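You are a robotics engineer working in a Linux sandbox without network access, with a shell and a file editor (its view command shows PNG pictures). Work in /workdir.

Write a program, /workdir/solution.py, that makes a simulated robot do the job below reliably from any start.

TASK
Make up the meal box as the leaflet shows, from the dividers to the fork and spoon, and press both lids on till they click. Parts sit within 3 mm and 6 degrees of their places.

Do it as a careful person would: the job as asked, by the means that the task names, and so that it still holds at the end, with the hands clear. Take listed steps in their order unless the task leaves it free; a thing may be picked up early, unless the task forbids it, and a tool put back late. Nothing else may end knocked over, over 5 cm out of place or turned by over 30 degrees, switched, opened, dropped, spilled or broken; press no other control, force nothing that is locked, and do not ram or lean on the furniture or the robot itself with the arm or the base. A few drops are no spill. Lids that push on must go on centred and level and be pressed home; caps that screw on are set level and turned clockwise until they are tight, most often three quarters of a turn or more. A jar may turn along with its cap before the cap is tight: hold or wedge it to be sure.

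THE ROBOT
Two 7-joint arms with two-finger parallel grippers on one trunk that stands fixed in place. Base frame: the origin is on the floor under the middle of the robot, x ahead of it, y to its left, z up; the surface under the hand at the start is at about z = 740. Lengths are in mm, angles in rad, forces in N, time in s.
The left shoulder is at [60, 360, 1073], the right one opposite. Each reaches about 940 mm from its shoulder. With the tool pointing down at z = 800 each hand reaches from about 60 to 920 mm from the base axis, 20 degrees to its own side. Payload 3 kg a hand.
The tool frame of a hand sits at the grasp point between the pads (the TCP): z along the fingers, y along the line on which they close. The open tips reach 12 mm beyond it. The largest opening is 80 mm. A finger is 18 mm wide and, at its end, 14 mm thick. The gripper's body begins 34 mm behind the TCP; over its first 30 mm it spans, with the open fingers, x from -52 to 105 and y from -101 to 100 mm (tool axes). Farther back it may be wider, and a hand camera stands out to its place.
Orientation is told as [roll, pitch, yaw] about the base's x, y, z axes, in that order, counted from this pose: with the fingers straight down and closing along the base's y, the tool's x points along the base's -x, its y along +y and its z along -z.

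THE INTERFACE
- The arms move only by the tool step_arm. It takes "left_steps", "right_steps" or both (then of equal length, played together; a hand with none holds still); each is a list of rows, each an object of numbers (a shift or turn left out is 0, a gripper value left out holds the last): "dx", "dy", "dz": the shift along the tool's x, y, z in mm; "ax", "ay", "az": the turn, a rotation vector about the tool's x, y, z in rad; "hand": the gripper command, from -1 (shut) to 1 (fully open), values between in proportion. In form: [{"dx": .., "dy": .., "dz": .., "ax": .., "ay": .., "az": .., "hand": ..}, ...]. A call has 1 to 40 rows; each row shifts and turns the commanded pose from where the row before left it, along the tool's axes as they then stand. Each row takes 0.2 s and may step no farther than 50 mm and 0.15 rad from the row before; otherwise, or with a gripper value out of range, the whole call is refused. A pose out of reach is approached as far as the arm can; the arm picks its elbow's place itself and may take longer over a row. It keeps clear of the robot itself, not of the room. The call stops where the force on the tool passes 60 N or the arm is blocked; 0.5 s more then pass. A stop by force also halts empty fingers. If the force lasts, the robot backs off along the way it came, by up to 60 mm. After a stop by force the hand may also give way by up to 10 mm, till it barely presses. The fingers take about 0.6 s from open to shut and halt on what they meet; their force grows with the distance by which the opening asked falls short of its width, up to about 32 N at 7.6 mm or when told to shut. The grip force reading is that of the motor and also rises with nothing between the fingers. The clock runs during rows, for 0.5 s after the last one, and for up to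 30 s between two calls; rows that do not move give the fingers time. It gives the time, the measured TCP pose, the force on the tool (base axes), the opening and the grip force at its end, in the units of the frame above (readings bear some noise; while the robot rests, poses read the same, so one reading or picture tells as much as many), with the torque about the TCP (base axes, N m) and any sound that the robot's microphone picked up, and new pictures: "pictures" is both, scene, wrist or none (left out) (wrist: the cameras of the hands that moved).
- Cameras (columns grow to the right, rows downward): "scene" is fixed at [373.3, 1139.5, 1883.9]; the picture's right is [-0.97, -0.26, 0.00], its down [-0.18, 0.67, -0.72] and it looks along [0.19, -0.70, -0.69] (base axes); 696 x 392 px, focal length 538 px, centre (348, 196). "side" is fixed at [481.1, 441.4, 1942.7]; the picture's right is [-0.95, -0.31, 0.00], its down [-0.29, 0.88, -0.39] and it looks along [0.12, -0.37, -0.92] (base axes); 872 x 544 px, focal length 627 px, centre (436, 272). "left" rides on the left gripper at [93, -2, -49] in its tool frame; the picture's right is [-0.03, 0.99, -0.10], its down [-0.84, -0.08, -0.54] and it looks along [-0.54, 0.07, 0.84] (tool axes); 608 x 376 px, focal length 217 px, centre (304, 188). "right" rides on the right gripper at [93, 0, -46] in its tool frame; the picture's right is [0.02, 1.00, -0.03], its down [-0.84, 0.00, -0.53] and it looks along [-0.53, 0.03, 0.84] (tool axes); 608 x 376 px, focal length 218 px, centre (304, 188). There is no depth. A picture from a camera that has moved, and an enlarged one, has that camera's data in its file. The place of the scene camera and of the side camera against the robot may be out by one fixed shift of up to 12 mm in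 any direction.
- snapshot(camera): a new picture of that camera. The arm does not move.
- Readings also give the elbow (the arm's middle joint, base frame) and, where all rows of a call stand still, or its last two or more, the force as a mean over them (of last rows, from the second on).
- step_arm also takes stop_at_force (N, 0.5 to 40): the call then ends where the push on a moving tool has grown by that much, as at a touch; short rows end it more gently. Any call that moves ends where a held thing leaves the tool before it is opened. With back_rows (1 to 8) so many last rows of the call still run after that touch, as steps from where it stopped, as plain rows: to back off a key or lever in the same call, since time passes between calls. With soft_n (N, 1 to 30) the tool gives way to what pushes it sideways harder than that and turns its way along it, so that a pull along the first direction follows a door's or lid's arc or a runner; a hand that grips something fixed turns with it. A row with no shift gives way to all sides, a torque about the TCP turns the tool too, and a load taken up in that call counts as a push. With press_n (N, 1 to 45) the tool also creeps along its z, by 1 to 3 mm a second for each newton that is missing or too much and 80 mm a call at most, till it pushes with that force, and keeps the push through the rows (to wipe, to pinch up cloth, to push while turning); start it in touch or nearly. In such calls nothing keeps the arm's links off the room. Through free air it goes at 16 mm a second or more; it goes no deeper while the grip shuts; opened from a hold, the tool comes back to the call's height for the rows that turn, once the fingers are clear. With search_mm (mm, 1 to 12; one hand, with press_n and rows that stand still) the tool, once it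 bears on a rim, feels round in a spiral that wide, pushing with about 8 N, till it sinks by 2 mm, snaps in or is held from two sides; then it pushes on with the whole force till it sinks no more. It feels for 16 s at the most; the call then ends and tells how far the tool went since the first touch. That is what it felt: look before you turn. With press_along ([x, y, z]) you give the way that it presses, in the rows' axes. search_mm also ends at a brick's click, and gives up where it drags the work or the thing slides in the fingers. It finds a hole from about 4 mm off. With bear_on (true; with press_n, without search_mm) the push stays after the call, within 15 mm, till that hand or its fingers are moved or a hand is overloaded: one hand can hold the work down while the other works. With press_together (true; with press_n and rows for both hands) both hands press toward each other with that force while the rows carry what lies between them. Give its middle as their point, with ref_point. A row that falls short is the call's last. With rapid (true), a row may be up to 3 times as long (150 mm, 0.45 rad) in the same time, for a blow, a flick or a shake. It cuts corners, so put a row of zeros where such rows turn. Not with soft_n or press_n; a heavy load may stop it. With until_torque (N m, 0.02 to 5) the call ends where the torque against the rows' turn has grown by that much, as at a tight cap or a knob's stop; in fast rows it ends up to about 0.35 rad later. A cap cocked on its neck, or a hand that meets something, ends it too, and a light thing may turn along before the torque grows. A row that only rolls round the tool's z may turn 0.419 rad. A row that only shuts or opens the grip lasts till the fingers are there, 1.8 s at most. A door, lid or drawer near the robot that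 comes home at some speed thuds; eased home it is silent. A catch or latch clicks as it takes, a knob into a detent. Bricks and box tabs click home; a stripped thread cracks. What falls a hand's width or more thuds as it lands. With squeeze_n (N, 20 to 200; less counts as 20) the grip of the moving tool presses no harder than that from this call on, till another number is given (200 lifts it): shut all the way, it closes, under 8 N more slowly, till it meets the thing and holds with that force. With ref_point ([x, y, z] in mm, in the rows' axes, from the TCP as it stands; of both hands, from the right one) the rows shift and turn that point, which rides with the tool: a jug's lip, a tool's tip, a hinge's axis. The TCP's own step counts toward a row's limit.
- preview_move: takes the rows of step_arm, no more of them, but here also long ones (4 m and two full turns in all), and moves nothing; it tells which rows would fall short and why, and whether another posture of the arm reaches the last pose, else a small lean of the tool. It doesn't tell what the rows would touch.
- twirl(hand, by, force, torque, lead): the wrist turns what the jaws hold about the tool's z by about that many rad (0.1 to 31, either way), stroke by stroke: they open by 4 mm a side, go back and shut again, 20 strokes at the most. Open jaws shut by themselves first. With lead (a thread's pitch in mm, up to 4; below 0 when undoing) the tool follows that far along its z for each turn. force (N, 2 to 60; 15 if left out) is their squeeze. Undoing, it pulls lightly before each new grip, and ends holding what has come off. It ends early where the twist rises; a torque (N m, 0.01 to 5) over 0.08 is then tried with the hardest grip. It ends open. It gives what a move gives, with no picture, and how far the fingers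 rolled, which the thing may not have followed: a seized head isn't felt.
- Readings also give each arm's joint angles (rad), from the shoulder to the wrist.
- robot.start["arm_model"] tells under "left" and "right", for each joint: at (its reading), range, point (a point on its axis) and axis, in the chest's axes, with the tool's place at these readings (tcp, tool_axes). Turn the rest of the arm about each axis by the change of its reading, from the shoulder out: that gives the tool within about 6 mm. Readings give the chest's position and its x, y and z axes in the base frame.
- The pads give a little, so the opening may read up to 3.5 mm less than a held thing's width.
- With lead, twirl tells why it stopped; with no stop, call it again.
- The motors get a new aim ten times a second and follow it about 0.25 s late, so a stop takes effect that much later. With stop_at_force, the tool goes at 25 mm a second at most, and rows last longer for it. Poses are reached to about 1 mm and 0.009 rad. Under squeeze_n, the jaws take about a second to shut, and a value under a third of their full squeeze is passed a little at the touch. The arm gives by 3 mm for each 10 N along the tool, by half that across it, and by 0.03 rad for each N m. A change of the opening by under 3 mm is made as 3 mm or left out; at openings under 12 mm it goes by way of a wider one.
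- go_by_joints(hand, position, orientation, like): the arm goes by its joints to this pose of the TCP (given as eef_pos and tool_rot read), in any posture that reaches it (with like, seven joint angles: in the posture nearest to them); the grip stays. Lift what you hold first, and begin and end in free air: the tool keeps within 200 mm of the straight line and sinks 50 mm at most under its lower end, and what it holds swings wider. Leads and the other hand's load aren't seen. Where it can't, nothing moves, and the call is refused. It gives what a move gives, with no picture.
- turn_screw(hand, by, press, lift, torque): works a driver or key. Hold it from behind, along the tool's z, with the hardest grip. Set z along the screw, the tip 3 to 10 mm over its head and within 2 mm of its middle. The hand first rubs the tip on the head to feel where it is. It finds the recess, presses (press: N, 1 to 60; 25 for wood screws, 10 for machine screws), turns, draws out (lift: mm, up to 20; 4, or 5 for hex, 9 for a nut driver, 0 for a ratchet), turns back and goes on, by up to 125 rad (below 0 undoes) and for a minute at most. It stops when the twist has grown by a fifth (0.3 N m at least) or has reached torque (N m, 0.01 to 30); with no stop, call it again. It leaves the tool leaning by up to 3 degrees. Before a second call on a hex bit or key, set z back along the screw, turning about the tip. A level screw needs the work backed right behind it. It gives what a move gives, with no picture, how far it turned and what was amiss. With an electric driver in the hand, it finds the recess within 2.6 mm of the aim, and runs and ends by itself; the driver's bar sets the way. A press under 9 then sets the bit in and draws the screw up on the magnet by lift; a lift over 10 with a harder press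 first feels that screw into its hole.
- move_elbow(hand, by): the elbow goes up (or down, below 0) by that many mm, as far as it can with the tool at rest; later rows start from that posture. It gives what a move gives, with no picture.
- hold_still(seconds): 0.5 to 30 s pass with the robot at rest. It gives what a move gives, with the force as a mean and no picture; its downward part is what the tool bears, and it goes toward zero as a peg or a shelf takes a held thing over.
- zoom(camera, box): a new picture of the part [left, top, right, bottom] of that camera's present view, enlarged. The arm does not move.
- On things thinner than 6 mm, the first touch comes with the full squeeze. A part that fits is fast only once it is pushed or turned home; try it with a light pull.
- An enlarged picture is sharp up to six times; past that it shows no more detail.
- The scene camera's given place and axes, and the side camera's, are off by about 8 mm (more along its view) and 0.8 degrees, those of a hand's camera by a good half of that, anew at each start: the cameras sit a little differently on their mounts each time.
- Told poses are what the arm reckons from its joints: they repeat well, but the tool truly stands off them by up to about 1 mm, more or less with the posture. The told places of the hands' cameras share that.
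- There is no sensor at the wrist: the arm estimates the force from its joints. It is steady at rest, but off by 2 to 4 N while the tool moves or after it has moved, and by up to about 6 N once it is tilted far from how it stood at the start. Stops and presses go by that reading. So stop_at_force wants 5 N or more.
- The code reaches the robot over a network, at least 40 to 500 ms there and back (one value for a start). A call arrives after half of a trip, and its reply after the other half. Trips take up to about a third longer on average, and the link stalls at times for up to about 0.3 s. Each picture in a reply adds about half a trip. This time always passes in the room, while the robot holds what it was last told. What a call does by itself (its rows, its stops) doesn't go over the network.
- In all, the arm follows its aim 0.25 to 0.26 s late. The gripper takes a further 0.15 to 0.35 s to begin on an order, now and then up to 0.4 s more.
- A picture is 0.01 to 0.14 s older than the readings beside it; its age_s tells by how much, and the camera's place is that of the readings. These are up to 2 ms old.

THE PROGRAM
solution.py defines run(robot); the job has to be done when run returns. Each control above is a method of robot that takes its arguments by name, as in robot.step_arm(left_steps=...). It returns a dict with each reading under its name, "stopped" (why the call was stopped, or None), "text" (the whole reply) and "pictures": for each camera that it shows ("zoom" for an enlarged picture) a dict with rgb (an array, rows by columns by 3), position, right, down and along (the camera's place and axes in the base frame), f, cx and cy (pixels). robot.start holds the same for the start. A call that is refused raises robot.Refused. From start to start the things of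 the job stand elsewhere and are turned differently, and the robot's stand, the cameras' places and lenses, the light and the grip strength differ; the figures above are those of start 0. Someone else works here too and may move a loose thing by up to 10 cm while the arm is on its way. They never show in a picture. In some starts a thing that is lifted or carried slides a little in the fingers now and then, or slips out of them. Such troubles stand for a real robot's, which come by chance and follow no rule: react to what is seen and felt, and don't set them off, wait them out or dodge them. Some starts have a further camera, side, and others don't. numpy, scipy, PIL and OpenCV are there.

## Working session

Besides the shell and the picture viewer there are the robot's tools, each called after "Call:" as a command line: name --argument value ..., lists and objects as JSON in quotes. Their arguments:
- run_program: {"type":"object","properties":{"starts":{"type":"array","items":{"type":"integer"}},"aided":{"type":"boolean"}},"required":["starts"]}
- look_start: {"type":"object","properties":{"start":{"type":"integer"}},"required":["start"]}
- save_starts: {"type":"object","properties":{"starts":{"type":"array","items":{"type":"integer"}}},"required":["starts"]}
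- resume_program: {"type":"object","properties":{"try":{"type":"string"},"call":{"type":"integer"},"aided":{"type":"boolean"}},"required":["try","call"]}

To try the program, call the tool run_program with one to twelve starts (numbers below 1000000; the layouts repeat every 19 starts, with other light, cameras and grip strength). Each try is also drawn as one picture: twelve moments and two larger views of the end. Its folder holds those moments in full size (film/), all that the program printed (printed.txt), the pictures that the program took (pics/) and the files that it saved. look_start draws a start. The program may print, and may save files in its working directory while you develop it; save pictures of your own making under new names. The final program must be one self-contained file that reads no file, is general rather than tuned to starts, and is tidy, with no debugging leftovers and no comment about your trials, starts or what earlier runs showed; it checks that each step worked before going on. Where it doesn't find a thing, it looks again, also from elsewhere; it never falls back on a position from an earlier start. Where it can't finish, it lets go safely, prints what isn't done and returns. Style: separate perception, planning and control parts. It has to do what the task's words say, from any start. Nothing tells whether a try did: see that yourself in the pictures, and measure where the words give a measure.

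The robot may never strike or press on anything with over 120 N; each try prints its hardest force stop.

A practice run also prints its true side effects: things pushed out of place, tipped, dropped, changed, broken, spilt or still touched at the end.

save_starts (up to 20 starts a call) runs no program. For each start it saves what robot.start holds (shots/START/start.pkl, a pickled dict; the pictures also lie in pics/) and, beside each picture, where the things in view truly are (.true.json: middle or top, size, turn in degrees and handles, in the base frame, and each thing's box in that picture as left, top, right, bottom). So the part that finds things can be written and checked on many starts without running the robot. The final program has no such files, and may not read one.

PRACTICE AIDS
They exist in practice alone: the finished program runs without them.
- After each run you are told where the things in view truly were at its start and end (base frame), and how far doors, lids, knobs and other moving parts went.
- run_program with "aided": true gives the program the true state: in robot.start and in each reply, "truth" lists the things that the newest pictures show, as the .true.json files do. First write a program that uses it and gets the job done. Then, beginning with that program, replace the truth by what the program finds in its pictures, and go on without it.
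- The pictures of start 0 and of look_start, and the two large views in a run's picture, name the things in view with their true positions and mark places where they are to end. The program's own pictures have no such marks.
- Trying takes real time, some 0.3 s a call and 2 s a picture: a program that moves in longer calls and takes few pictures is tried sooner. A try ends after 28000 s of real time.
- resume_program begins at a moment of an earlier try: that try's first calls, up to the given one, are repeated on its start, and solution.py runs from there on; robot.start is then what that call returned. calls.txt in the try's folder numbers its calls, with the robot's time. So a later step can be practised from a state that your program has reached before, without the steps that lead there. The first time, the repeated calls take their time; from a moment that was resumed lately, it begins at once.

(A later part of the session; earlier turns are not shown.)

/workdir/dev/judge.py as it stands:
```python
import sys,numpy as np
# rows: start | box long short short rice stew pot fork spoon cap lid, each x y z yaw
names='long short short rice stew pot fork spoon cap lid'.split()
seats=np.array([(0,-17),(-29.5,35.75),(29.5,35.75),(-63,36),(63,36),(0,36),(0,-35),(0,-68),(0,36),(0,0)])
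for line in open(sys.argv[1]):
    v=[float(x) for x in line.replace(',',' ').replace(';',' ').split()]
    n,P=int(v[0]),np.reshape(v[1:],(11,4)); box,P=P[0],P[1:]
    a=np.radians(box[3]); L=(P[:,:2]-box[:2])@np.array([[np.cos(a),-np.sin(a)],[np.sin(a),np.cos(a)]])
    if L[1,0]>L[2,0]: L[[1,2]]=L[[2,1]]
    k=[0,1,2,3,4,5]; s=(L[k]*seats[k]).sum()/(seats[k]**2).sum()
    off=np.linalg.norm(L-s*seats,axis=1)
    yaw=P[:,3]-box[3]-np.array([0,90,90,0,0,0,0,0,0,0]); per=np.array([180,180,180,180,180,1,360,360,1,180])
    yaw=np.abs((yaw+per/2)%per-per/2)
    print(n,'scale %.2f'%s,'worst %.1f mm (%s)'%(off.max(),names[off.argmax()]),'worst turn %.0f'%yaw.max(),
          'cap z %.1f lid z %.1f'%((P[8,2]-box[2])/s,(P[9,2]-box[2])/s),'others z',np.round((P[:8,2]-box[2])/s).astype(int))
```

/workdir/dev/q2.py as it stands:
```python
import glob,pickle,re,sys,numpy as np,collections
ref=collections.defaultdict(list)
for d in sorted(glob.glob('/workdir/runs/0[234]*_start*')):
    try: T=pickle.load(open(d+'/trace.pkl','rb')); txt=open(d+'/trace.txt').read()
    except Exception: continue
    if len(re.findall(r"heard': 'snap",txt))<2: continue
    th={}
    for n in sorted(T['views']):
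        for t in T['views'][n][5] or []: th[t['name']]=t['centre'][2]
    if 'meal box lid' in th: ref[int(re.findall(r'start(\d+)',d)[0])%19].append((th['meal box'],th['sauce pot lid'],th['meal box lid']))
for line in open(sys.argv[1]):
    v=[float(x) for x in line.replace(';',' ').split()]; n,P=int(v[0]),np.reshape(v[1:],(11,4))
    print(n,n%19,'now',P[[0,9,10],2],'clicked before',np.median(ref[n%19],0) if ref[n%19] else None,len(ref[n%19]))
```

Call:
run_program --starts '[312,313,314,315,316,317,318,319,320,321,322,323]' --aided false

```text
start 312: the program ran to its end; ended at 807 s after 448 calls; force stops 0; side effects: none; picture: runs/048_start312/film.png
truly, at the start (base frame, mm): meal box middle [799.0, -57.0, 752.0], turned -95.0 degrees; long divider middle [859.0, 241.0, 759.0], turned 94.0 degrees; short divider middle [793.0, 176.0, 759.0], turned 95.0 degrees; short divider middle [735.0, 195.0, 759.0], turned 86.0 degrees; rice tub middle [580.0, 117.0, 769.0], turned 177.0 degrees; stew tub middle [674.0, 179.0, 769.0], turned 1.0 degrees; sauce pot middle [566.0, 267.0, 764.0], turned 5.0 degrees; takeaway fork middle [662.0, -349.0, 758.0], turned 103.0 degrees; takeaway spoon middle [601.0, -301.0, 757.0], turned 98.0 degrees; sauce pot lid middle [668.0, 388.0, 742.0], turned -131.0 degrees; meal box lid middle [861.0, -293.0, 774.0], turned 3.0 degrees; divider board middle [714.0, 231.0, 745.0], turned -86.0 degrees; meal lid board middle [735.0, -341.0, 744.0], turned -89.0 degrees
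truly, at the end (base frame, mm): meal box middle [672.0, -58.0, 752.0], turned 5.0 degrees; long divider middle [674.0, -75.0, 753.0], turned -175.0 degrees; short divider middle [637.0, -23.0, 753.0], turned 96.0 degrees; short divider middle [700.0, -17.0, 753.0], turned -84.0 degrees; rice tub middle [600.0, -26.0, 764.0], turned -175.0 degrees; stew tub middle [735.0, -13.0, 764.0], turned 5.0 degrees; sauce pot middle [667.0, -19.0, 758.0], turned 10.0 degrees; takeaway fork middle [675.0, -96.0, 746.0], turned 5.0 degrees; takeaway spoon middle [678.0, -130.0, 746.0], turned 6.0 degrees; sauce pot lid middle [667.0, -19.0, 777.0], turned 132.0 degrees; meal box lid middle [672.0, -58.0, 792.0], turned 5.0 degrees; meal lid board middle [735.0, -341.0, 744.0], turned -89.0 degrees; divider board middle [714.0, 231.0, 745.0], turned -86.0 degrees

start 313: the program ran to its end; ended at 1011 s after 490 calls; force stops 0; side effects: none; picture: runs/048_start313/film.png
truly, at the start (base frame, mm): meal box middle [769.0, -125.0, 763.0], turned 131.0 degrees; long divider middle [898.0, 174.0, 769.0], turned 82.0 degrees; short divider middle [853.0, 111.0, 769.0], turned 85.0 degrees; short divider middle [791.0, 142.0, 769.0], turned 82.0 degrees; rice tub middle [719.0, 184.0, 779.0], turned -147.0 degrees; stew tub middle [593.0, 77.0, 777.0], turned 43.0 degrees; sauce pot middle [809.0, 339.0, 765.0], turned 44.0 degrees; takeaway fork middle [581.0, -406.0, 771.0], turned -89.0 degrees; takeaway spoon middle [511.0, -401.0, 767.0], turned 70.0 degrees; sauce pot lid middle [725.0, 359.0, 754.0], turned -30.0 degrees; meal box lid middle [724.0, -472.0, 786.0], turned -19.0 degrees; meal lid board middle [651.0, -415.0, 756.0], turned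 -91.0 degrees; divider board middle [762.0, 192.0, 756.0], turned -98.0 degrees
truly, at the end (base frame, mm): meal box middle [723.0, -95.0, 763.0], turned 61.0 degrees; long divider middle [738.0, -104.0, 764.0], turned 61.0 degrees; short divider middle [677.0, -104.0, 764.0], turned 151.0 degrees; short divider middle [706.0, -52.0, 764.0], turned 151.0 degrees; rice tub middle [660.0, -133.0, 774.0], turned -119.0 degrees; stew tub middle [723.0, -21.0, 774.0], turned 61.0 degrees; sauce pot middle [690.0, -77.0, 769.0], turned 27.0 degrees; takeaway fork middle [755.0, -112.0, 758.0], turned 61.0 degrees; takeaway spoon middle [783.0, -128.0, 758.0], turned 62.0 degrees; sauce pot lid middle [690.0, -77.0, 787.0], turned -45.0 degrees; meal box lid middle [723.0, -95.0, 801.0], turned 61.0 degrees; meal lid board middle [651.0, -415.0, 756.0], turned -91.0 degrees
Trying again: the rice tub slipped out of the fingers.
Trying again: the rice tub is not where it was.
Trying again: the stew tub slipped out of the fingers.

start 314: the program ran to its end; ended at 896 s after 435 calls; force stops 0; side effects: none; picture: runs/048_start314/film.png
truly, at the start (base frame, mm): meal box middle [782.0, 130.0, 761.0], turned 32.0 degrees; long divider middle [762.0, 485.0, 768.0], turned -154.0 degrees; short divider middle [737.0, 391.0, 768.0], turned 105.0 degrees; short divider middle [704.0, 372.0, 768.0], turned 110.0 degrees; rice tub middle [520.0, 292.0, 778.0], turned -140.0 degrees; stew tub middle [568.0, 381.0, 778.0], turned 90.0 degrees; sauce pot middle [652.0, 507.0, 773.0], turned 64.0 degrees; takeaway fork middle [748.0, -162.0, 766.0], turned -97.0 degrees; takeaway spoon middle [645.0, -155.0, 759.0], turned -110.0 degrees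; sauce pot lid middle [550.0, 502.0, 762.0], turned -106.0 degrees; meal box lid middle [916.0, -147.0, 784.0], turned 175.0 degrees; divider board middle [639.0, 411.0, 754.0], turned -74.0 degrees; meal lid board middle [800.0, -157.0, 754.0], turned -82.0 degrees
truly, at the end (base frame, mm): meal box middle [683.0, 100.0, 761.0], turned 22.0 degrees; long divider middle [690.0, 84.0, 763.0], turned -158.0 degrees; short divider middle [698.0, 146.0, 763.0], turned 112.0 degrees; short divider middle [640.0, 123.0, 763.0], turned 112.0 degrees; rice tub middle [608.0, 110.0, 773.0], turned -158.0 degrees; stew tub middle [730.0, 159.0, 773.0], turned 21.0 degrees; sauce pot middle [668.0, 134.0, 768.0], turned 71.0 degrees; takeaway fork middle [696.0, 66.0, 756.0], turned 22.0 degrees; takeaway spoon middle [709.0, 34.0, 756.0], turned 22.0 degrees; sauce pot lid middle [668.0, 134.0, 786.0], turned -97.0 degrees; meal box lid middle [683.0, 100.0, 800.0], turned -158.0 degrees; divider board middle [639.0, 411.0, 754.0], turned -74.0 degrees

start 315: the program ran to its end; ended at 784 s after 458 calls; force stops 0; side effects: none; picture: runs/048_start315/film.png
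truly, at the start (base frame, mm): meal box middle [818.0, -140.0, 746.0], turned 3.0 degrees; long divider middle [883.0, 135.0, 752.0], turned -52.0 degrees; short divider middle [828.0, 67.0, 752.0], turned 70.0 degrees; short divider middle [773.0, 99.0, 752.0], turned 73.0 degrees; rice tub middle [702.0, 159.0, 761.0], turned 76.0 degrees; stew tub middle [601.0, 18.0, 753.0], turned -51.0 degrees; sauce pot middle [771.0, 241.0, 756.0], turned -30.0 degrees; takeaway fork middle [634.0, -488.0, 756.0], turned 88.0 degrees; takeaway spoon middle [547.0, -551.0, 749.0], turned 54.0 degrees; sauce pot lid middle [617.0, 247.0, 745.0], turned -34.0 degrees; meal box lid middle [794.0, -463.0, 769.0], turned -47.0 degrees; divider board middle [754.0, 151.0, 740.0], turned -107.0 degrees; meal lid board middle [704.0, -488.0, 741.0], turned -92.0 degrees
truly, at the end (base frame, mm): meal box middle [682.0, -124.0, 746.0], turned 22.0 degrees; long divider middle [688.0, -138.0, 747.0], turned 22.0 degrees; short divider middle [643.0, -102.0, 747.0], turned -68.0 degrees; short divider middle [696.0, -81.0, 747.0], turned -68.0 degrees; rice tub middle [614.0, -116.0, 756.0], turned 22.0 degrees; stew tub middle [725.0, -69.0, 756.0], turned -158.0 degrees; sauce pot middle [668.0, -92.0, 752.0], turned -22.0 degrees; takeaway fork middle [695.0, -156.0, 741.0], turned 22.0 degrees; takeaway spoon middle [706.0, -185.0, 741.0], turned 22.0 degrees; sauce pot lid middle [668.0, -92.0, 768.0], turned -26.0 degrees; meal box lid middle [682.0, -124.0, 782.0], turned 22.0 degrees; meal lid board middle [701.0, -487.0, 741.0], turned -92.0 degrees
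truly, parts that move: brown carton back bottom flap turns from 90 (shut) to 0 (open) degrees: 0 at the start, 0 to 0 on the way, 0 at the end; brown carton right bottom flap turns from 90 (shut) to 0 (open) degrees: -0 at the start, -0 to -0 on the way, -0 at the end; brown carton back wall turns from 90 (shut) to 0 (open) degrees: 178 at the start, 178 to 178 on the way, 178 at the end
Trying again: the box is not where it was.

start 316: the program ran to its end; ended at 897 s after 459 calls; force stops 0; side effects: none; picture: runs/048_start316/film.png
truly, at the start (base frame, mm): meal box middle [820.0, 125.0, 760.0], turned -33.0 degrees; long divider middle [799.0, 425.0, 766.0], turned 108.0 degrees; short divider middle [767.0, 368.0, 766.0], turned 108.0 degrees; short divider middle [697.0, 339.0, 766.0], turned 109.0 degrees; rice tub middle [585.0, 338.0, 775.0], turned -114.0 degrees; stew tub middle [569.0, 237.0, 775.0], turned -129.0 degrees; sauce pot middle [697.0, 492.0, 770.0], turned -91.0 degrees; takeaway fork middle [771.0, -264.0, 766.0], turned -97.0 degrees; takeaway spoon middle [718.0, -232.0, 765.0], turned 103.0 degrees; sauce pot lid middle [612.0, 498.0, 757.0], turned -75.0 degrees; meal box lid middle [929.0, -329.0, 781.0], turned 156.0 degrees; divider board middle [674.0, 384.0, 753.0], turned -72.0 degrees
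truly, at the end (base frame, mm): meal box middle [717.0, 99.0, 760.0], turned -34.0 degrees; long divider middle [708.0, 85.0, 761.0], turned 147.0 degrees; short divider middle [760.0, 113.0, 761.0], turned -123.0 degrees; short divider middle [712.0, 144.0, 761.0], turned -123.0 degrees; rice tub middle [685.0, 162.0, 770.0], turned -33.0 degrees; stew tub middle [787.0, 94.0, 770.0], turned -33.0 degrees; sauce pot middle [735.0, 128.0, 765.0], turned -114.0 degrees; takeaway fork middle [698.0, 70.0, 755.0], turned -33.0 degrees; takeaway spoon middle [680.0, 44.0, 754.0], turned -33.0 degrees; sauce pot lid middle [735.0, 128.0, 782.0], turned -34.0 degrees; meal box lid middle [717.0, 99.0, 796.0], turned 146.0 degrees; divider board middle [674.0, 384.0, 753.0], turned -72.0 degrees
Trying again: the box is not where it was.

start 317: the program ran to its end; ended at 804 s after 454 calls; force stops 0; side effects: none; picture: runs/048_start317/film.png
truly, at the start (base frame, mm): meal box middle [760.0, -25.0, 760.0], turned 108.0 degrees; long divider middle [890.0, 308.0, 767.0], turned 77.0 degrees; short divider middle [833.0, 210.0, 767.0], turned 93.0 degrees; short divider middle [764.0, 213.0, 767.0], turned 94.0 degrees; rice tub middle [614.0, 254.0, 777.0], turned 101.0 degrees; stew tub middle [563.0, 146.0, 777.0], turned 119.0 degrees; sauce pot middle [777.0, 368.0, 771.0], turned 123.0 degrees; takeaway fork middle [625.0, -358.0, 769.0], turned 94.0 degrees; takeaway spoon middle [568.0, -301.0, 761.0], turned 103.0 degrees; sauce pot lid middle [674.0, 436.0, 750.0], turned 86.0 degrees; meal box lid middle [834.0, -297.0, 783.0], turned 48.0 degrees; meal lid board middle [705.0, -349.0, 753.0], turned -84.0 degrees; divider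 board middle [723.0, 258.0, 753.0], turned -86.0 degrees
truly, at the end (base frame, mm): meal box middle [684.0, -45.0, 760.0], turned 108.0 degrees; long divider middle [701.0, -40.0, 761.0], turned -72.0 degrees; short divider middle [657.0, -88.0, 761.0], turned -162.0 degrees; short divider middle [638.0, -28.0, 761.0], turned -162.0 degrees; rice tub middle [668.0, -122.0, 771.0], turned 108.0 degrees; stew tub middle [626.0, 6.0, 771.0], turned 108.0 degrees; sauce pot middle [646.0, -57.0, 766.0], turned 68.0 degrees; takeaway fork middle [719.0, -33.0, 754.0], turned 108.0 degrees; takeaway spoon middle [752.0, -22.0, 754.0], turned 108.0 degrees; sauce pot lid middle [646.0, -57.0, 785.0], turned 44.0 degrees; meal box lid middle [684.0, -45.0, 799.0], turned 108.0 degrees; meal lid board middle [708.0, -349.0, 753.0], turned -84.0 degrees; divider board middle [723.0, 258.0, 753.0], turned -86.0 degrees

start 318: the program ran to its end; ended at 860 s after 455 calls; force stops 0; side effects: none; picture: runs/048_start318/film.png
truly, at the start (base frame, mm): meal box middle [780.0, -85.0, 745.0], turned -3.0 degrees; long divider middle [888.0, 296.0, 752.0], turned 93.0 degrees; short divider middle [842.0, 251.0, 752.0], turned 93.0 degrees; short divider middle [775.0, 261.0, 752.0], turned 81.0 degrees; rice tub middle [615.0, 377.0, 761.0], turned -136.0 degrees; stew tub middle [657.0, 147.0, 757.0], turned 82.0 degrees; sauce pot middle [810.0, 372.0, 756.0], turned -103.0 degrees; takeaway fork middle [722.0, -374.0, 753.0], turned -82.0 degrees; takeaway spoon middle [639.0, -443.0, 742.0], turned -71.0 degrees; sauce pot lid middle [689.0, 365.0, 746.0], turned 52.0 degrees; meal box lid middle [926.0, -394.0, 767.0], turned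 -180.0 degrees; divider board middle [759.0, 290.0, 739.0], turned -87.0 degrees; meal lid board middle [802.0, -376.0, 739.0], turned -85.0 degrees
truly, at the end (base frame, mm): meal box middle [695.0, -72.0, 745.0], turned 6.0 degrees; long divider middle [697.0, -88.0, 747.0], turned 6.0 degrees; short divider middle [719.0, -35.0, 747.0], turned 97.0 degrees; short divider middle [663.0, -42.0, 747.0], turned -84.0 degrees; rice tub middle [631.0, -44.0, 756.0], turned -173.0 degrees; stew tub middle [750.0, -31.0, 756.0], turned -174.0 degrees; sauce pot middle [689.0, -38.0, 751.0], turned -95.0 degrees; takeaway fork middle [698.0, -106.0, 741.0], turned 6.0 degrees; takeaway spoon middle [702.0, -138.0, 740.0], turned 6.0 degrees; sauce pot lid middle [689.0, -38.0, 768.0], turned 45.0 degrees; meal box lid middle [695.0, -72.0, 781.0], turned -174.0 degrees; divider board middle [759.0, 290.0, 739.0], turned -87.0 degrees; meal lid board middle [802.0, -376.0, 739.0], turned -85.0 degrees
Trying again: the box is not where it was.

start 319: the program ran to its end; ended at 957 s after 452 calls; force stops 0; side effects: none; picture: runs/048_start319/film.png
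truly, at the start (base frame, mm): meal box middle [745.0, 16.0, 759.0], turned -153.0 degrees; long divider middle [861.0, 355.0, 766.0], turned 108.0 degrees; short divider middle [844.0, 282.0, 766.0], turned 109.0 degrees; short divider middle [764.0, 273.0, 766.0], turned 114.0 degrees; rice tub middle [613.0, 172.0, 775.0], turned -61.0 degrees; stew tub middle [656.0, 280.0, 775.0], turned -86.0 degrees; sauce pot middle [584.0, 416.0, 761.0], turned 11.0 degrees; takeaway fork middle [663.0, -304.0, 769.0], turned -102.0 degrees; takeaway spoon middle [607.0, -296.0, 769.0], turned -98.0 degrees; sauce pot lid middle [716.0, 434.0, 759.0], turned -25.0 degrees; meal box lid middle [843.0, -320.0, 783.0], turned -75.0 degrees; divider board middle [730.0, 313.0, 752.0], turned -72.0 degrees; meal lid board middle [728.0, -313.0, 753.0], turned -98.0 degrees
truly, at the end (base frame, mm): meal box middle [677.0, 5.0, 759.0], turned -163.0 degrees; long divider middle [673.0, 21.0, 760.0], turned -163.0 degrees; short divider middle [660.0, -39.0, 760.0], turned 107.0 degrees; short divider middle [717.0, -22.0, 760.0], turned 107.0 degrees; rice tub middle [749.0, -12.0, 770.0], turned 17.0 degrees; stew tub middle [626.0, -49.0, 770.0], turned -163.0 degrees; sauce pot middle [686.0, -30.0, 765.0], turned 12.0 degrees; takeaway fork middle [667.0, 38.0, 754.0], turned -163.0 degrees; takeaway spoon middle [657.0, 70.0, 754.0], turned -163.0 degrees; sauce pot lid middle [686.0, -30.0, 783.0], turned -38.0 degrees; meal box lid middle [677.0, 5.0, 797.0], turned 17.0 degrees; meal lid board middle [728.0, -313.0, 753.0], turned -98.0 degrees; divider board middle [730.0, 313.0, 752.0], turned -72.0 degrees

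start 320: the program ran to its end; ended at 791 s after 442 calls; force stops 0; side effects: none; picture: runs/048_start320/film.png
truly, at the start (base frame, mm): meal box middle [800.0, 33.0, 750.0], turned 12.0 degrees; long divider middle [790.0, 357.0, 757.0], turned 17.0 degrees; short divider middle [807.0, 277.0, 757.0], turned 99.0 degrees; short divider middle [736.0, 259.0, 757.0], turned 103.0 degrees; rice tub middle [620.0, 192.0, 767.0], turned 15.0 degrees; stew tub middle [601.0, 303.0, 767.0], turned 91.0 degrees; sauce pot middle [601.0, 369.0, 762.0], turned 76.0 degrees; takeaway fork middle [677.0, -229.0, 760.0], turned -103.0 degrees; takeaway spoon middle [568.0, -200.0, 741.0], turned -105.0 degrees; sauce pot lid middle [520.0, 444.0, 741.0], turned -30.0 degrees; meal box lid middle [840.0, -320.0, 774.0], turned -52.0 degrees; meal lid board middle [750.0, -245.0, 744.0], turned -103.0 degrees; divider board middle [710.0, 311.0, 743.0], turned -81.0 degrees
truly, at the end (base frame, mm): meal box middle [732.0, 24.0, 750.0], turned 2.0 degrees; long divider middle [732.0, 6.0, 752.0], turned 2.0 degrees; short divider middle [762.0, 63.0, 752.0], turned 92.0 degrees; short divider middle [699.0, 61.0, 752.0], turned 92.0 degrees; rice tub middle [664.0, 60.0, 762.0], turned 2.0 degrees; stew tub middle [798.0, 65.0, 762.0], turned -178.0 degrees; sauce pot middle [730.0, 64.0, 757.0], turned 78.0 degrees; takeaway fork middle [733.0, -15.0, 745.0], turned 2.0 degrees; takeaway spoon middle [735.0, -49.0, 745.0], turned 2.0 degrees; sauce pot lid middle [730.0, 64.0, 775.0], turned -11.0 degrees; meal box lid middle [732.0, 24.0, 790.0], turned 2.0 degrees; divider board middle [710.0, 311.0, 743.0], turned -81.0 degrees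; meal lid board middle [750.0, -245.0, 744.0], turned -103.0 degrees

start 321: the program ran to its end; ended at 1171 s after 572 calls; force stops 0; side effects: none; picture: runs/048_start321/film.png
truly, at the start (base frame, mm): meal box middle [754.0, -52.0, 757.0], turned -83.0 degrees; long divider middle [839.0, 458.0, 761.0], turned 98.0 degrees; short divider middle [819.0, 265.0, 763.0], turned 76.0 degrees; short divider middle [776.0, 294.0, 763.0], turned 70.0 degrees; rice tub middle [697.0, 308.0, 772.0], turned 97.0 degrees; stew tub middle [595.0, 200.0, 768.0], turned -13.0 degrees; sauce pot middle [754.0, 420.0, 767.0], turned -51.0 degrees; takeaway fork middle [650.0, -307.0, 763.0], turned -81.0 degrees; takeaway spoon middle [852.0, -187.0, 749.0], turned 151.0 degrees; sauce pot lid middle [612.0, 421.0, 754.0], turned 127.0 degrees; meal box lid middle [797.0, -404.0, 779.0], turned -86.0 degrees; meal lid board middle [734.0, -318.0, 752.0], turned -95.0 degrees; divider board middle [764.0, 324.0, 751.0], turned -96.0 degrees
truly, at the end (base frame, mm): meal box middle [697.0, -13.0, 757.0], turned -83.0 degrees; long divider middle [682.0, -15.0, 758.0], turned 98.0 degrees; short divider middle [727.0, 20.0, 758.0], turned 8.0 degrees; short divider middle [734.0, -36.0, 758.0], turned -172.0 degrees; rice tub middle [722.0, 50.0, 767.0], turned 98.0 degrees; stew tub middle [738.0, -69.0, 767.0], turned -83.0 degrees; sauce pot middle [730.0, -8.0, 763.0], turned -121.0 degrees; takeaway fork middle [663.0, -17.0, 752.0], turned -82.0 degrees; takeaway spoon middle [633.0, -21.0, 752.0], turned -83.0 degrees; sauce pot lid middle [730.0, -8.0, 779.0], turned 103.0 degrees; meal box lid middle [697.0, -13.0, 792.0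], turned 98.0 degrees; meal lid board middle [719.0, -316.0, 752.0], turned -91.0 degrees; divider board middle [764.0, 324.0, 751.0], turned -96.0 degrees
Trying again: the spoon had to be slid clear first.
Trying again: the fingers met something on the way to the spoon.
Trying again: the fingers met something on the way to the spoon.
Trying again: the spoon had to be slid clear first.
Trying again: the box lid does not go into its seat.

start 322: the program ran to its end; ended at 820 s after 469 calls; force stops 0; side effects: none; picture: runs/048_start322/film.png
truly, at the start (base frame, mm): meal box middle [762.0, 123.0, 763.0], turned 5.0 degrees; long divider middle [764.0, 451.0, 769.0], turned -58.0 degrees; short divider middle [730.0, 366.0, 769.0], turned 96.0 degrees; short divider middle [692.0, 340.0, 769.0], turned 101.0 degrees; rice tub middle [530.0, 384.0, 778.0], turned 161.0 degrees; stew tub middle [591.0, 290.0, 778.0], turned -160.0 degrees; sauce pot middle [664.0, 557.0, 765.0], turned -57.0 degrees; takeaway fork middle [668.0, -237.0, 773.0], turned -62.0 degrees; takeaway spoon middle [600.0, -263.0, 769.0], turned 102.0 degrees; sauce pot lid middle [569.0, 558.0, 755.0], turned 127.0 degrees; meal box lid middle [849.0, -115.0, 784.0], turned 150.0 degrees; divider board middle [666.0, 380.0, 757.0], turned -82.0 degrees; meal lid board middle [737.0, -205.0, 758.0], turned -64.0 degrees
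truly, at the end (base frame, mm): meal box middle [687.0, 104.0, 763.0], turned 4.0 degrees; long divider middle [688.0, 88.0, 764.0], turned 4.0 degrees; short divider middle [657.0, 135.0, 764.0], turned 94.0 degrees; short divider middle [712.0, 139.0, 764.0], turned 94.0 degrees; rice tub middle [625.0, 134.0, 773.0], turned 4.0 degrees; stew tub middle [744.0, 142.0, 773.0], turned -176.0 degrees; sauce pot middle [683.0, 139.0, 769.0], turned -54.0 degrees; takeaway fork middle [688.0, 72.0, 758.0], turned 4.0 degrees; takeaway spoon middle [691.0, 41.0, 758.0], turned 4.0 degrees; sauce pot lid middle [683.0, 139.0, 785.0], turned 118.0 degrees; meal box lid middle [687.0, 104.0, 798.0], turned -176.0 degrees; divider board middle [666.0, 380.0, 757.0], turned -82.0 degrees; meal lid board middle [737.0, -205.0, 758.0], turned -64.0 degrees
Trying again: the box is not where it was.

start 323: the program ran to its end; ended at 801 s after 474 calls; force stops 0; side effects: none; picture: runs/048_start323/film.png
truly, at the start (base frame, mm): meal box middle [695.0, -69.0, 755.0], turned -15.0 degrees; long divider middle [903.0, 163.0, 761.0], turned -97.0 degrees; short divider middle [837.0, 213.0, 761.0], turned 77.0 degrees; short divider middle [786.0, 215.0, 761.0], turned 98.0 degrees; rice tub middle [700.0, 270.0, 771.0], turned -153.0 degrees; stew tub middle [655.0, 162.0, 771.0], turned 42.0 degrees; sauce pot middle [774.0, 347.0, 766.0], turned 79.0 degrees; takeaway fork middle [652.0, -331.0, 764.0], turned -87.0 degrees; takeaway spoon middle [537.0, -355.0, 745.0], turned -97.0 degrees; sauce pot lid middle [661.0, 407.0, 752.0], turned -114.0 degrees; meal box lid middle [782.0, -345.0, 778.0], turned 98.0 degrees; meal lid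 board middle [709.0, -332.0, 749.0], turned -96.0 degrees; divider board middle [781.0, 260.0, 748.0], turned -99.0 degrees
truly, at the end (base frame, mm): meal box middle [689.0, -8.0, 755.0], turned -5.0 degrees; long divider middle [688.0, -25.0, 756.0], turned -5.0 degrees; short divider middle [663.0, 30.0, 756.0], turned -95.0 degrees; short divider middle [722.0, 24.0, 756.0], turned 85.0 degrees; rice tub middle [630.0, 33.0, 766.0], turned 175.0 degrees; stew tub middle [755.0, 21.0, 766.0], turned -5.0 degrees; sauce pot middle [692.0, 28.0, 761.0], turned 73.0 degrees; takeaway fork middle [686.0, -43.0, 749.0], turned -5.0 degrees; takeaway spoon middle [683.0, -75.0, 749.0], turned -6.0 degrees; sauce pot lid middle [692.0, 28.0, 778.0], turned -72.0 degrees; meal box lid middle [689.0, -8.0, 792.0], turned 175.0 degrees; meal lid board middle [716.0, -332.0, 749.0], turned -94.0 degrees; divider board middle [783.0, 259.0, 748.0], turned -99.0 degrees
Trying again: the box lid slipped out of the fingers.
Trying again: the box lid slipped out of the fingers.
```

```bash
cd /workdir/dev && cat > j048.txt <<'E'
312 672 -58 752 5; 674 -75 753 -175; 637 -23 753 96; 700 -17 753 -84; 600 -26 764 -175; 735 -13 764 5; 667 -19 758 10; 675 -96 746 5; 678 -130 746 6; 667 -19 777 132; 672 -58 792 5
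313 723 -95 763 61; 738 -104 764 61; 677 -104 764 151; 706 -52 764 151; 660 -133 774 -119; 723 -21 774 61; 690 -77 769 27; 755 -112 758 61; 783 -128 758 62; 690 -77 787 -45; 723 -95 801 61
314 683 100 761 22; 690 84 763 -158; 698 146 763 112; 640 123 763 112; 608 110 773 -158; 730 159 773 21; 668 134 768 71; 696 66 756 22; 709 34 756 22; 668 134 786 -97; 683 100 800 -158
315 682 -124 746 22; 688 -138 747 22; 643 -102 747 -68; 696 -81 747 -68; 614 -116 756 22; 725 -69 756 -158; 668 -92 752 -22; 695 -156 741 22; 706 -185 741 22; 668 -92 768 -26; 682 -124 782 22
316 717 99 760 -34; 708 85 761 147; 760 113 761 -123; 712 144 761 -123; 685 162 770 -33; 787 94 770 -33; 735 128 765 -114; 698 70 755 -33; 680 44 754 -33; 735 128 782 -34; 717 99 796 146
317 684 -45 760 108; 701 -40 761 -72; 657 -88 761 -162; 638 -28 761 -162; 668 -122 771 108; 626 6 771 108; 646 -57 766 68; 719 -33 754 108; 752 -22 754 108; 646 -57 785 44; 684 -45 799 108
318 695 -72 745 6; 697 -88 747 6; 719 -35 747 97; 663 -42 747 -84; 631 -44 756 -173; 750 -31 756 -174; 689 -38 751 -95; 698 -106 741 6; 702 -138 740 6; 689 -38 768 45; 695 -72 781 -174
319 677 5 759 -163; 673 21 760 -163; 660 -39 760 107; 717 -22 760 107; 749 -12 770 17; 626 -49 770 -163; 686 -30 765 12; 667 38 754 -163; 657 70 754 -163; 686 -30 783 -38; 677 5 797 17
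320 732 24 750 2; 732 6 752 2; 762 63 752 92; 699 61 752 92; 664 60 762 2; 798 65 762 -178; 730 64 757 78; 733 -15 745 2; 735 -49 745 2; 730 64 775 -11; 732 24 790 2
321 697 -13 757 -83; 682 -15 758 98; 727 20 758 8; 734 -36 758 -172; 722 50 767 98; 738 -69 767 -83; 730 -8 763 -121; 663 -17 752 -82; 633 -21 752 -83; 730 -8 779 103; 697 -13 792 98
322 687 104 763 4; 688 88 764 4; 657 135 764 94; 712 139 764 94; 625 134 773 4; 744 142 773 -176; 683 139 769 -54; 688 72 758 4; 691 41 758 4; 683 139 785 118; 687 104 798 -176
323 689 -8 755 -5; 688 -25 756 -5; 663 30 756 -95; 722 24 756 85; 630 33 766 175; 755 21 766 -5; 692 28 761 73; 686 -43 749 -5; 683 -75 749 -6; 692 28 778 -72; 689 -8 792 175
E
python3 judge.py j048.txt; python3 q2.py j048.txt; cd ..; cat runs/04[78]_*/printed.txt | sort | uniq -c; grep -l slipped runs/04[78]_*/printed.txt | wc -l; cmp solution.py runs/048_start323/solution.py && echo same file
```

```text
312 scale 1.07 worst 1.7 mm (pot) worst turn 1 cap z 23.3 lid z 37.2 others z [ 1  1  1 11 11  6 -6 -6]
313 scale 1.02 worst 1.0 mm (pot) worst turn 1 cap z 23.6 lid z 37.4 others z [ 1  1  1 11 11  6 -5 -5]
314 scale 1.04 worst 1.2 mm (pot) worst turn 1 cap z 24.0 lid z 37.4 others z [ 2  2  2 12 12  7 -5 -5]
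315 scale 0.96 worst 1.6 mm (rice) worst turn 0 cap z 23.0 lid z 37.6 others z [ 1  1  1 10 10  6 -5 -5]
316 scale 0.97 worst 1.5 mm (pot) worst turn 1 cap z 22.7 lid z 37.1 others z [ 1  1  1 10 10  5 -5 -6]
317 scale 1.08 worst 1.7 mm (spoon) worst turn 0 cap z 23.2 lid z 36.2 others z [ 1  1  1 10 10  6 -6 -6]
318 scale 0.95 worst 2.4 mm (pot) worst turn 1 cap z 24.1 lid z 37.8 others z [ 2  2  2 12 12  6 -4 -5]
319 scale 1.02 worst 1.8 mm (pot) worst turn 0 cap z 23.5 lid z 37.2 others z [ 1  1  1 11 11  6 -5 -5]
320 scale 1.07 worst 1.7 mm (pot) worst turn 0 cap z 23.4 lid z 37.4 others z [ 2  2  2 11 11  7 -5 -5]
321 scale 0.94 worst 1.5 mm (rice) worst turn 1 cap z 23.3 lid z 37.1 others z [ 1  1  1 11 11  6 -5 -5]
322 scale 0.94 worst 2.0 mm (pot) worst turn 0 cap z 23.3 lid z 37.1 others z [ 1  1  1 11 11  6 -5 -5]
323 scale 0.99 worst 1.3 mm (stew) worst turn 1 cap z 23.2 lid z 37.3 others z [ 1  1  1 11 11  6 -6 -6]
312 8 now [752. 777. 792.] clicked before [752. 777. 792.] 4
313 9 now [763. 787. 801.] clicked before [763. 787. 801.] 4
314 10 now [761. 786. 800.] clicked before [761. 786. 800.] 5
315 11 now [746. 768. 782.] clicked before [746. 768. 782.] 3
316 12 now [760. 782. 796.] clicked before [760. 782. 796.] 3
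317 13 now [760. 785. 799.] clicked before [760. 785. 799.] 5
318 14 now [745. 768. 781.] clicked before [745. 768. 781.] 5
319 15 now [759. 783. 797.] clicked before [759. 783. 797.] 3
320 16 now [750. 775. 790.] clicked before [750. 775. 790.] 3
321 17 now [757. 779. 792.] clicked before [757. 779. 792.] 2
322 18 now [763. 785. 798.] clicked before [763. 785. 798.] 2
323 0 now [755. 778. 792.] clicked before [755. 778. 792.] 6
      5 Trying again: the box is not where it was.
      1 Trying again: the box lid does not go into its seat.
      2 Trying again: the box lid slipped out of the fingers.
      2 Trying again: the fingers met something on the way to the spoon.
      1 Trying again: the pot lid slipped out of the fingers.
      1 Trying again: the rice tub is not where it was.
      2 Trying again: the rice tub slipped out of the fingers.
      3 Trying again: the spoon had to be slid clear first.
      4 Trying again: the stew tub slipped out of the fingers.
7
same file
```

View /workdir/runs/048_start321/film.png

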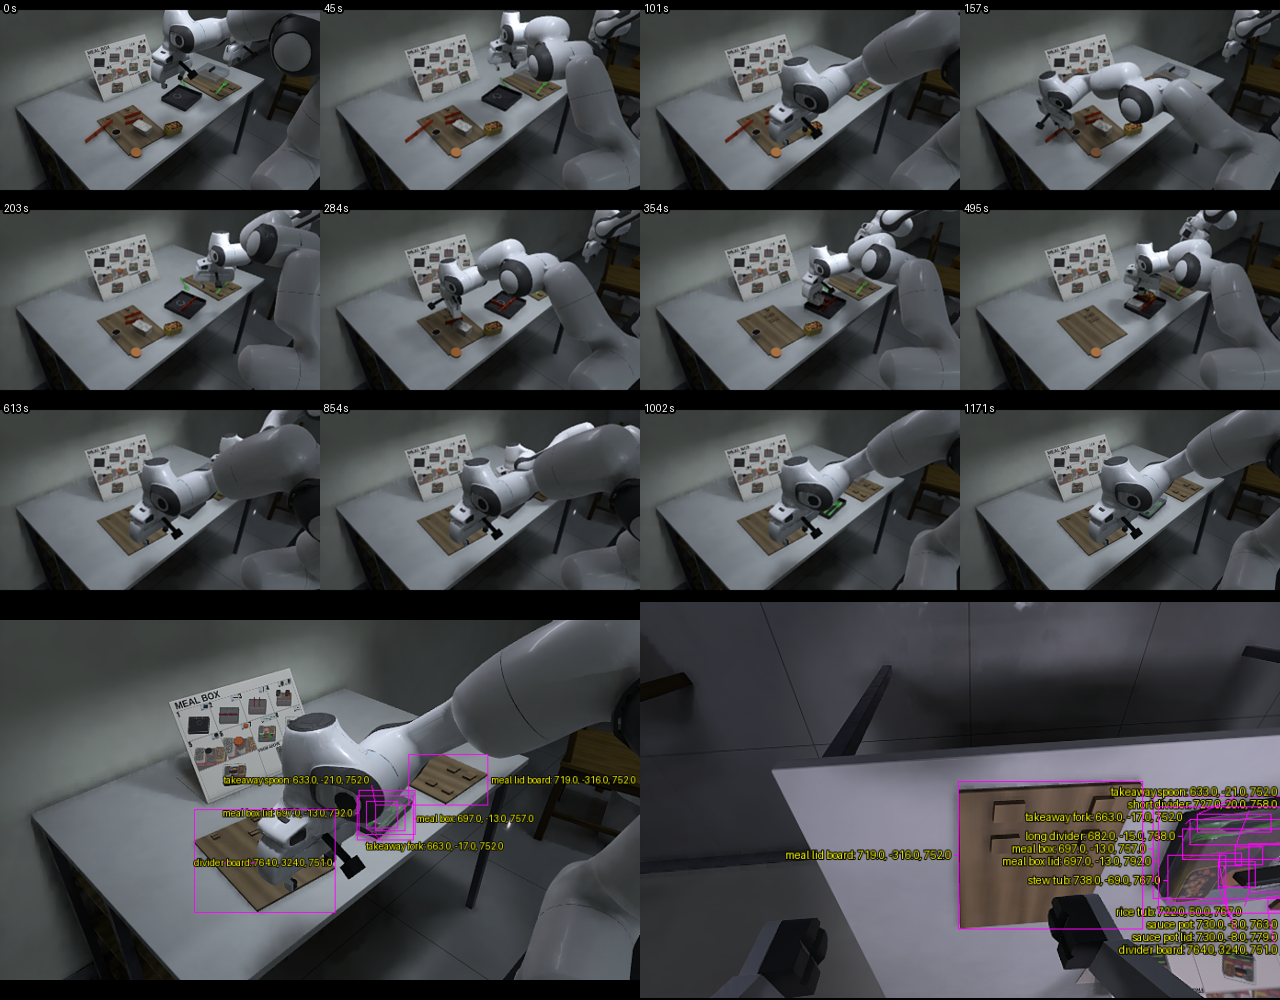

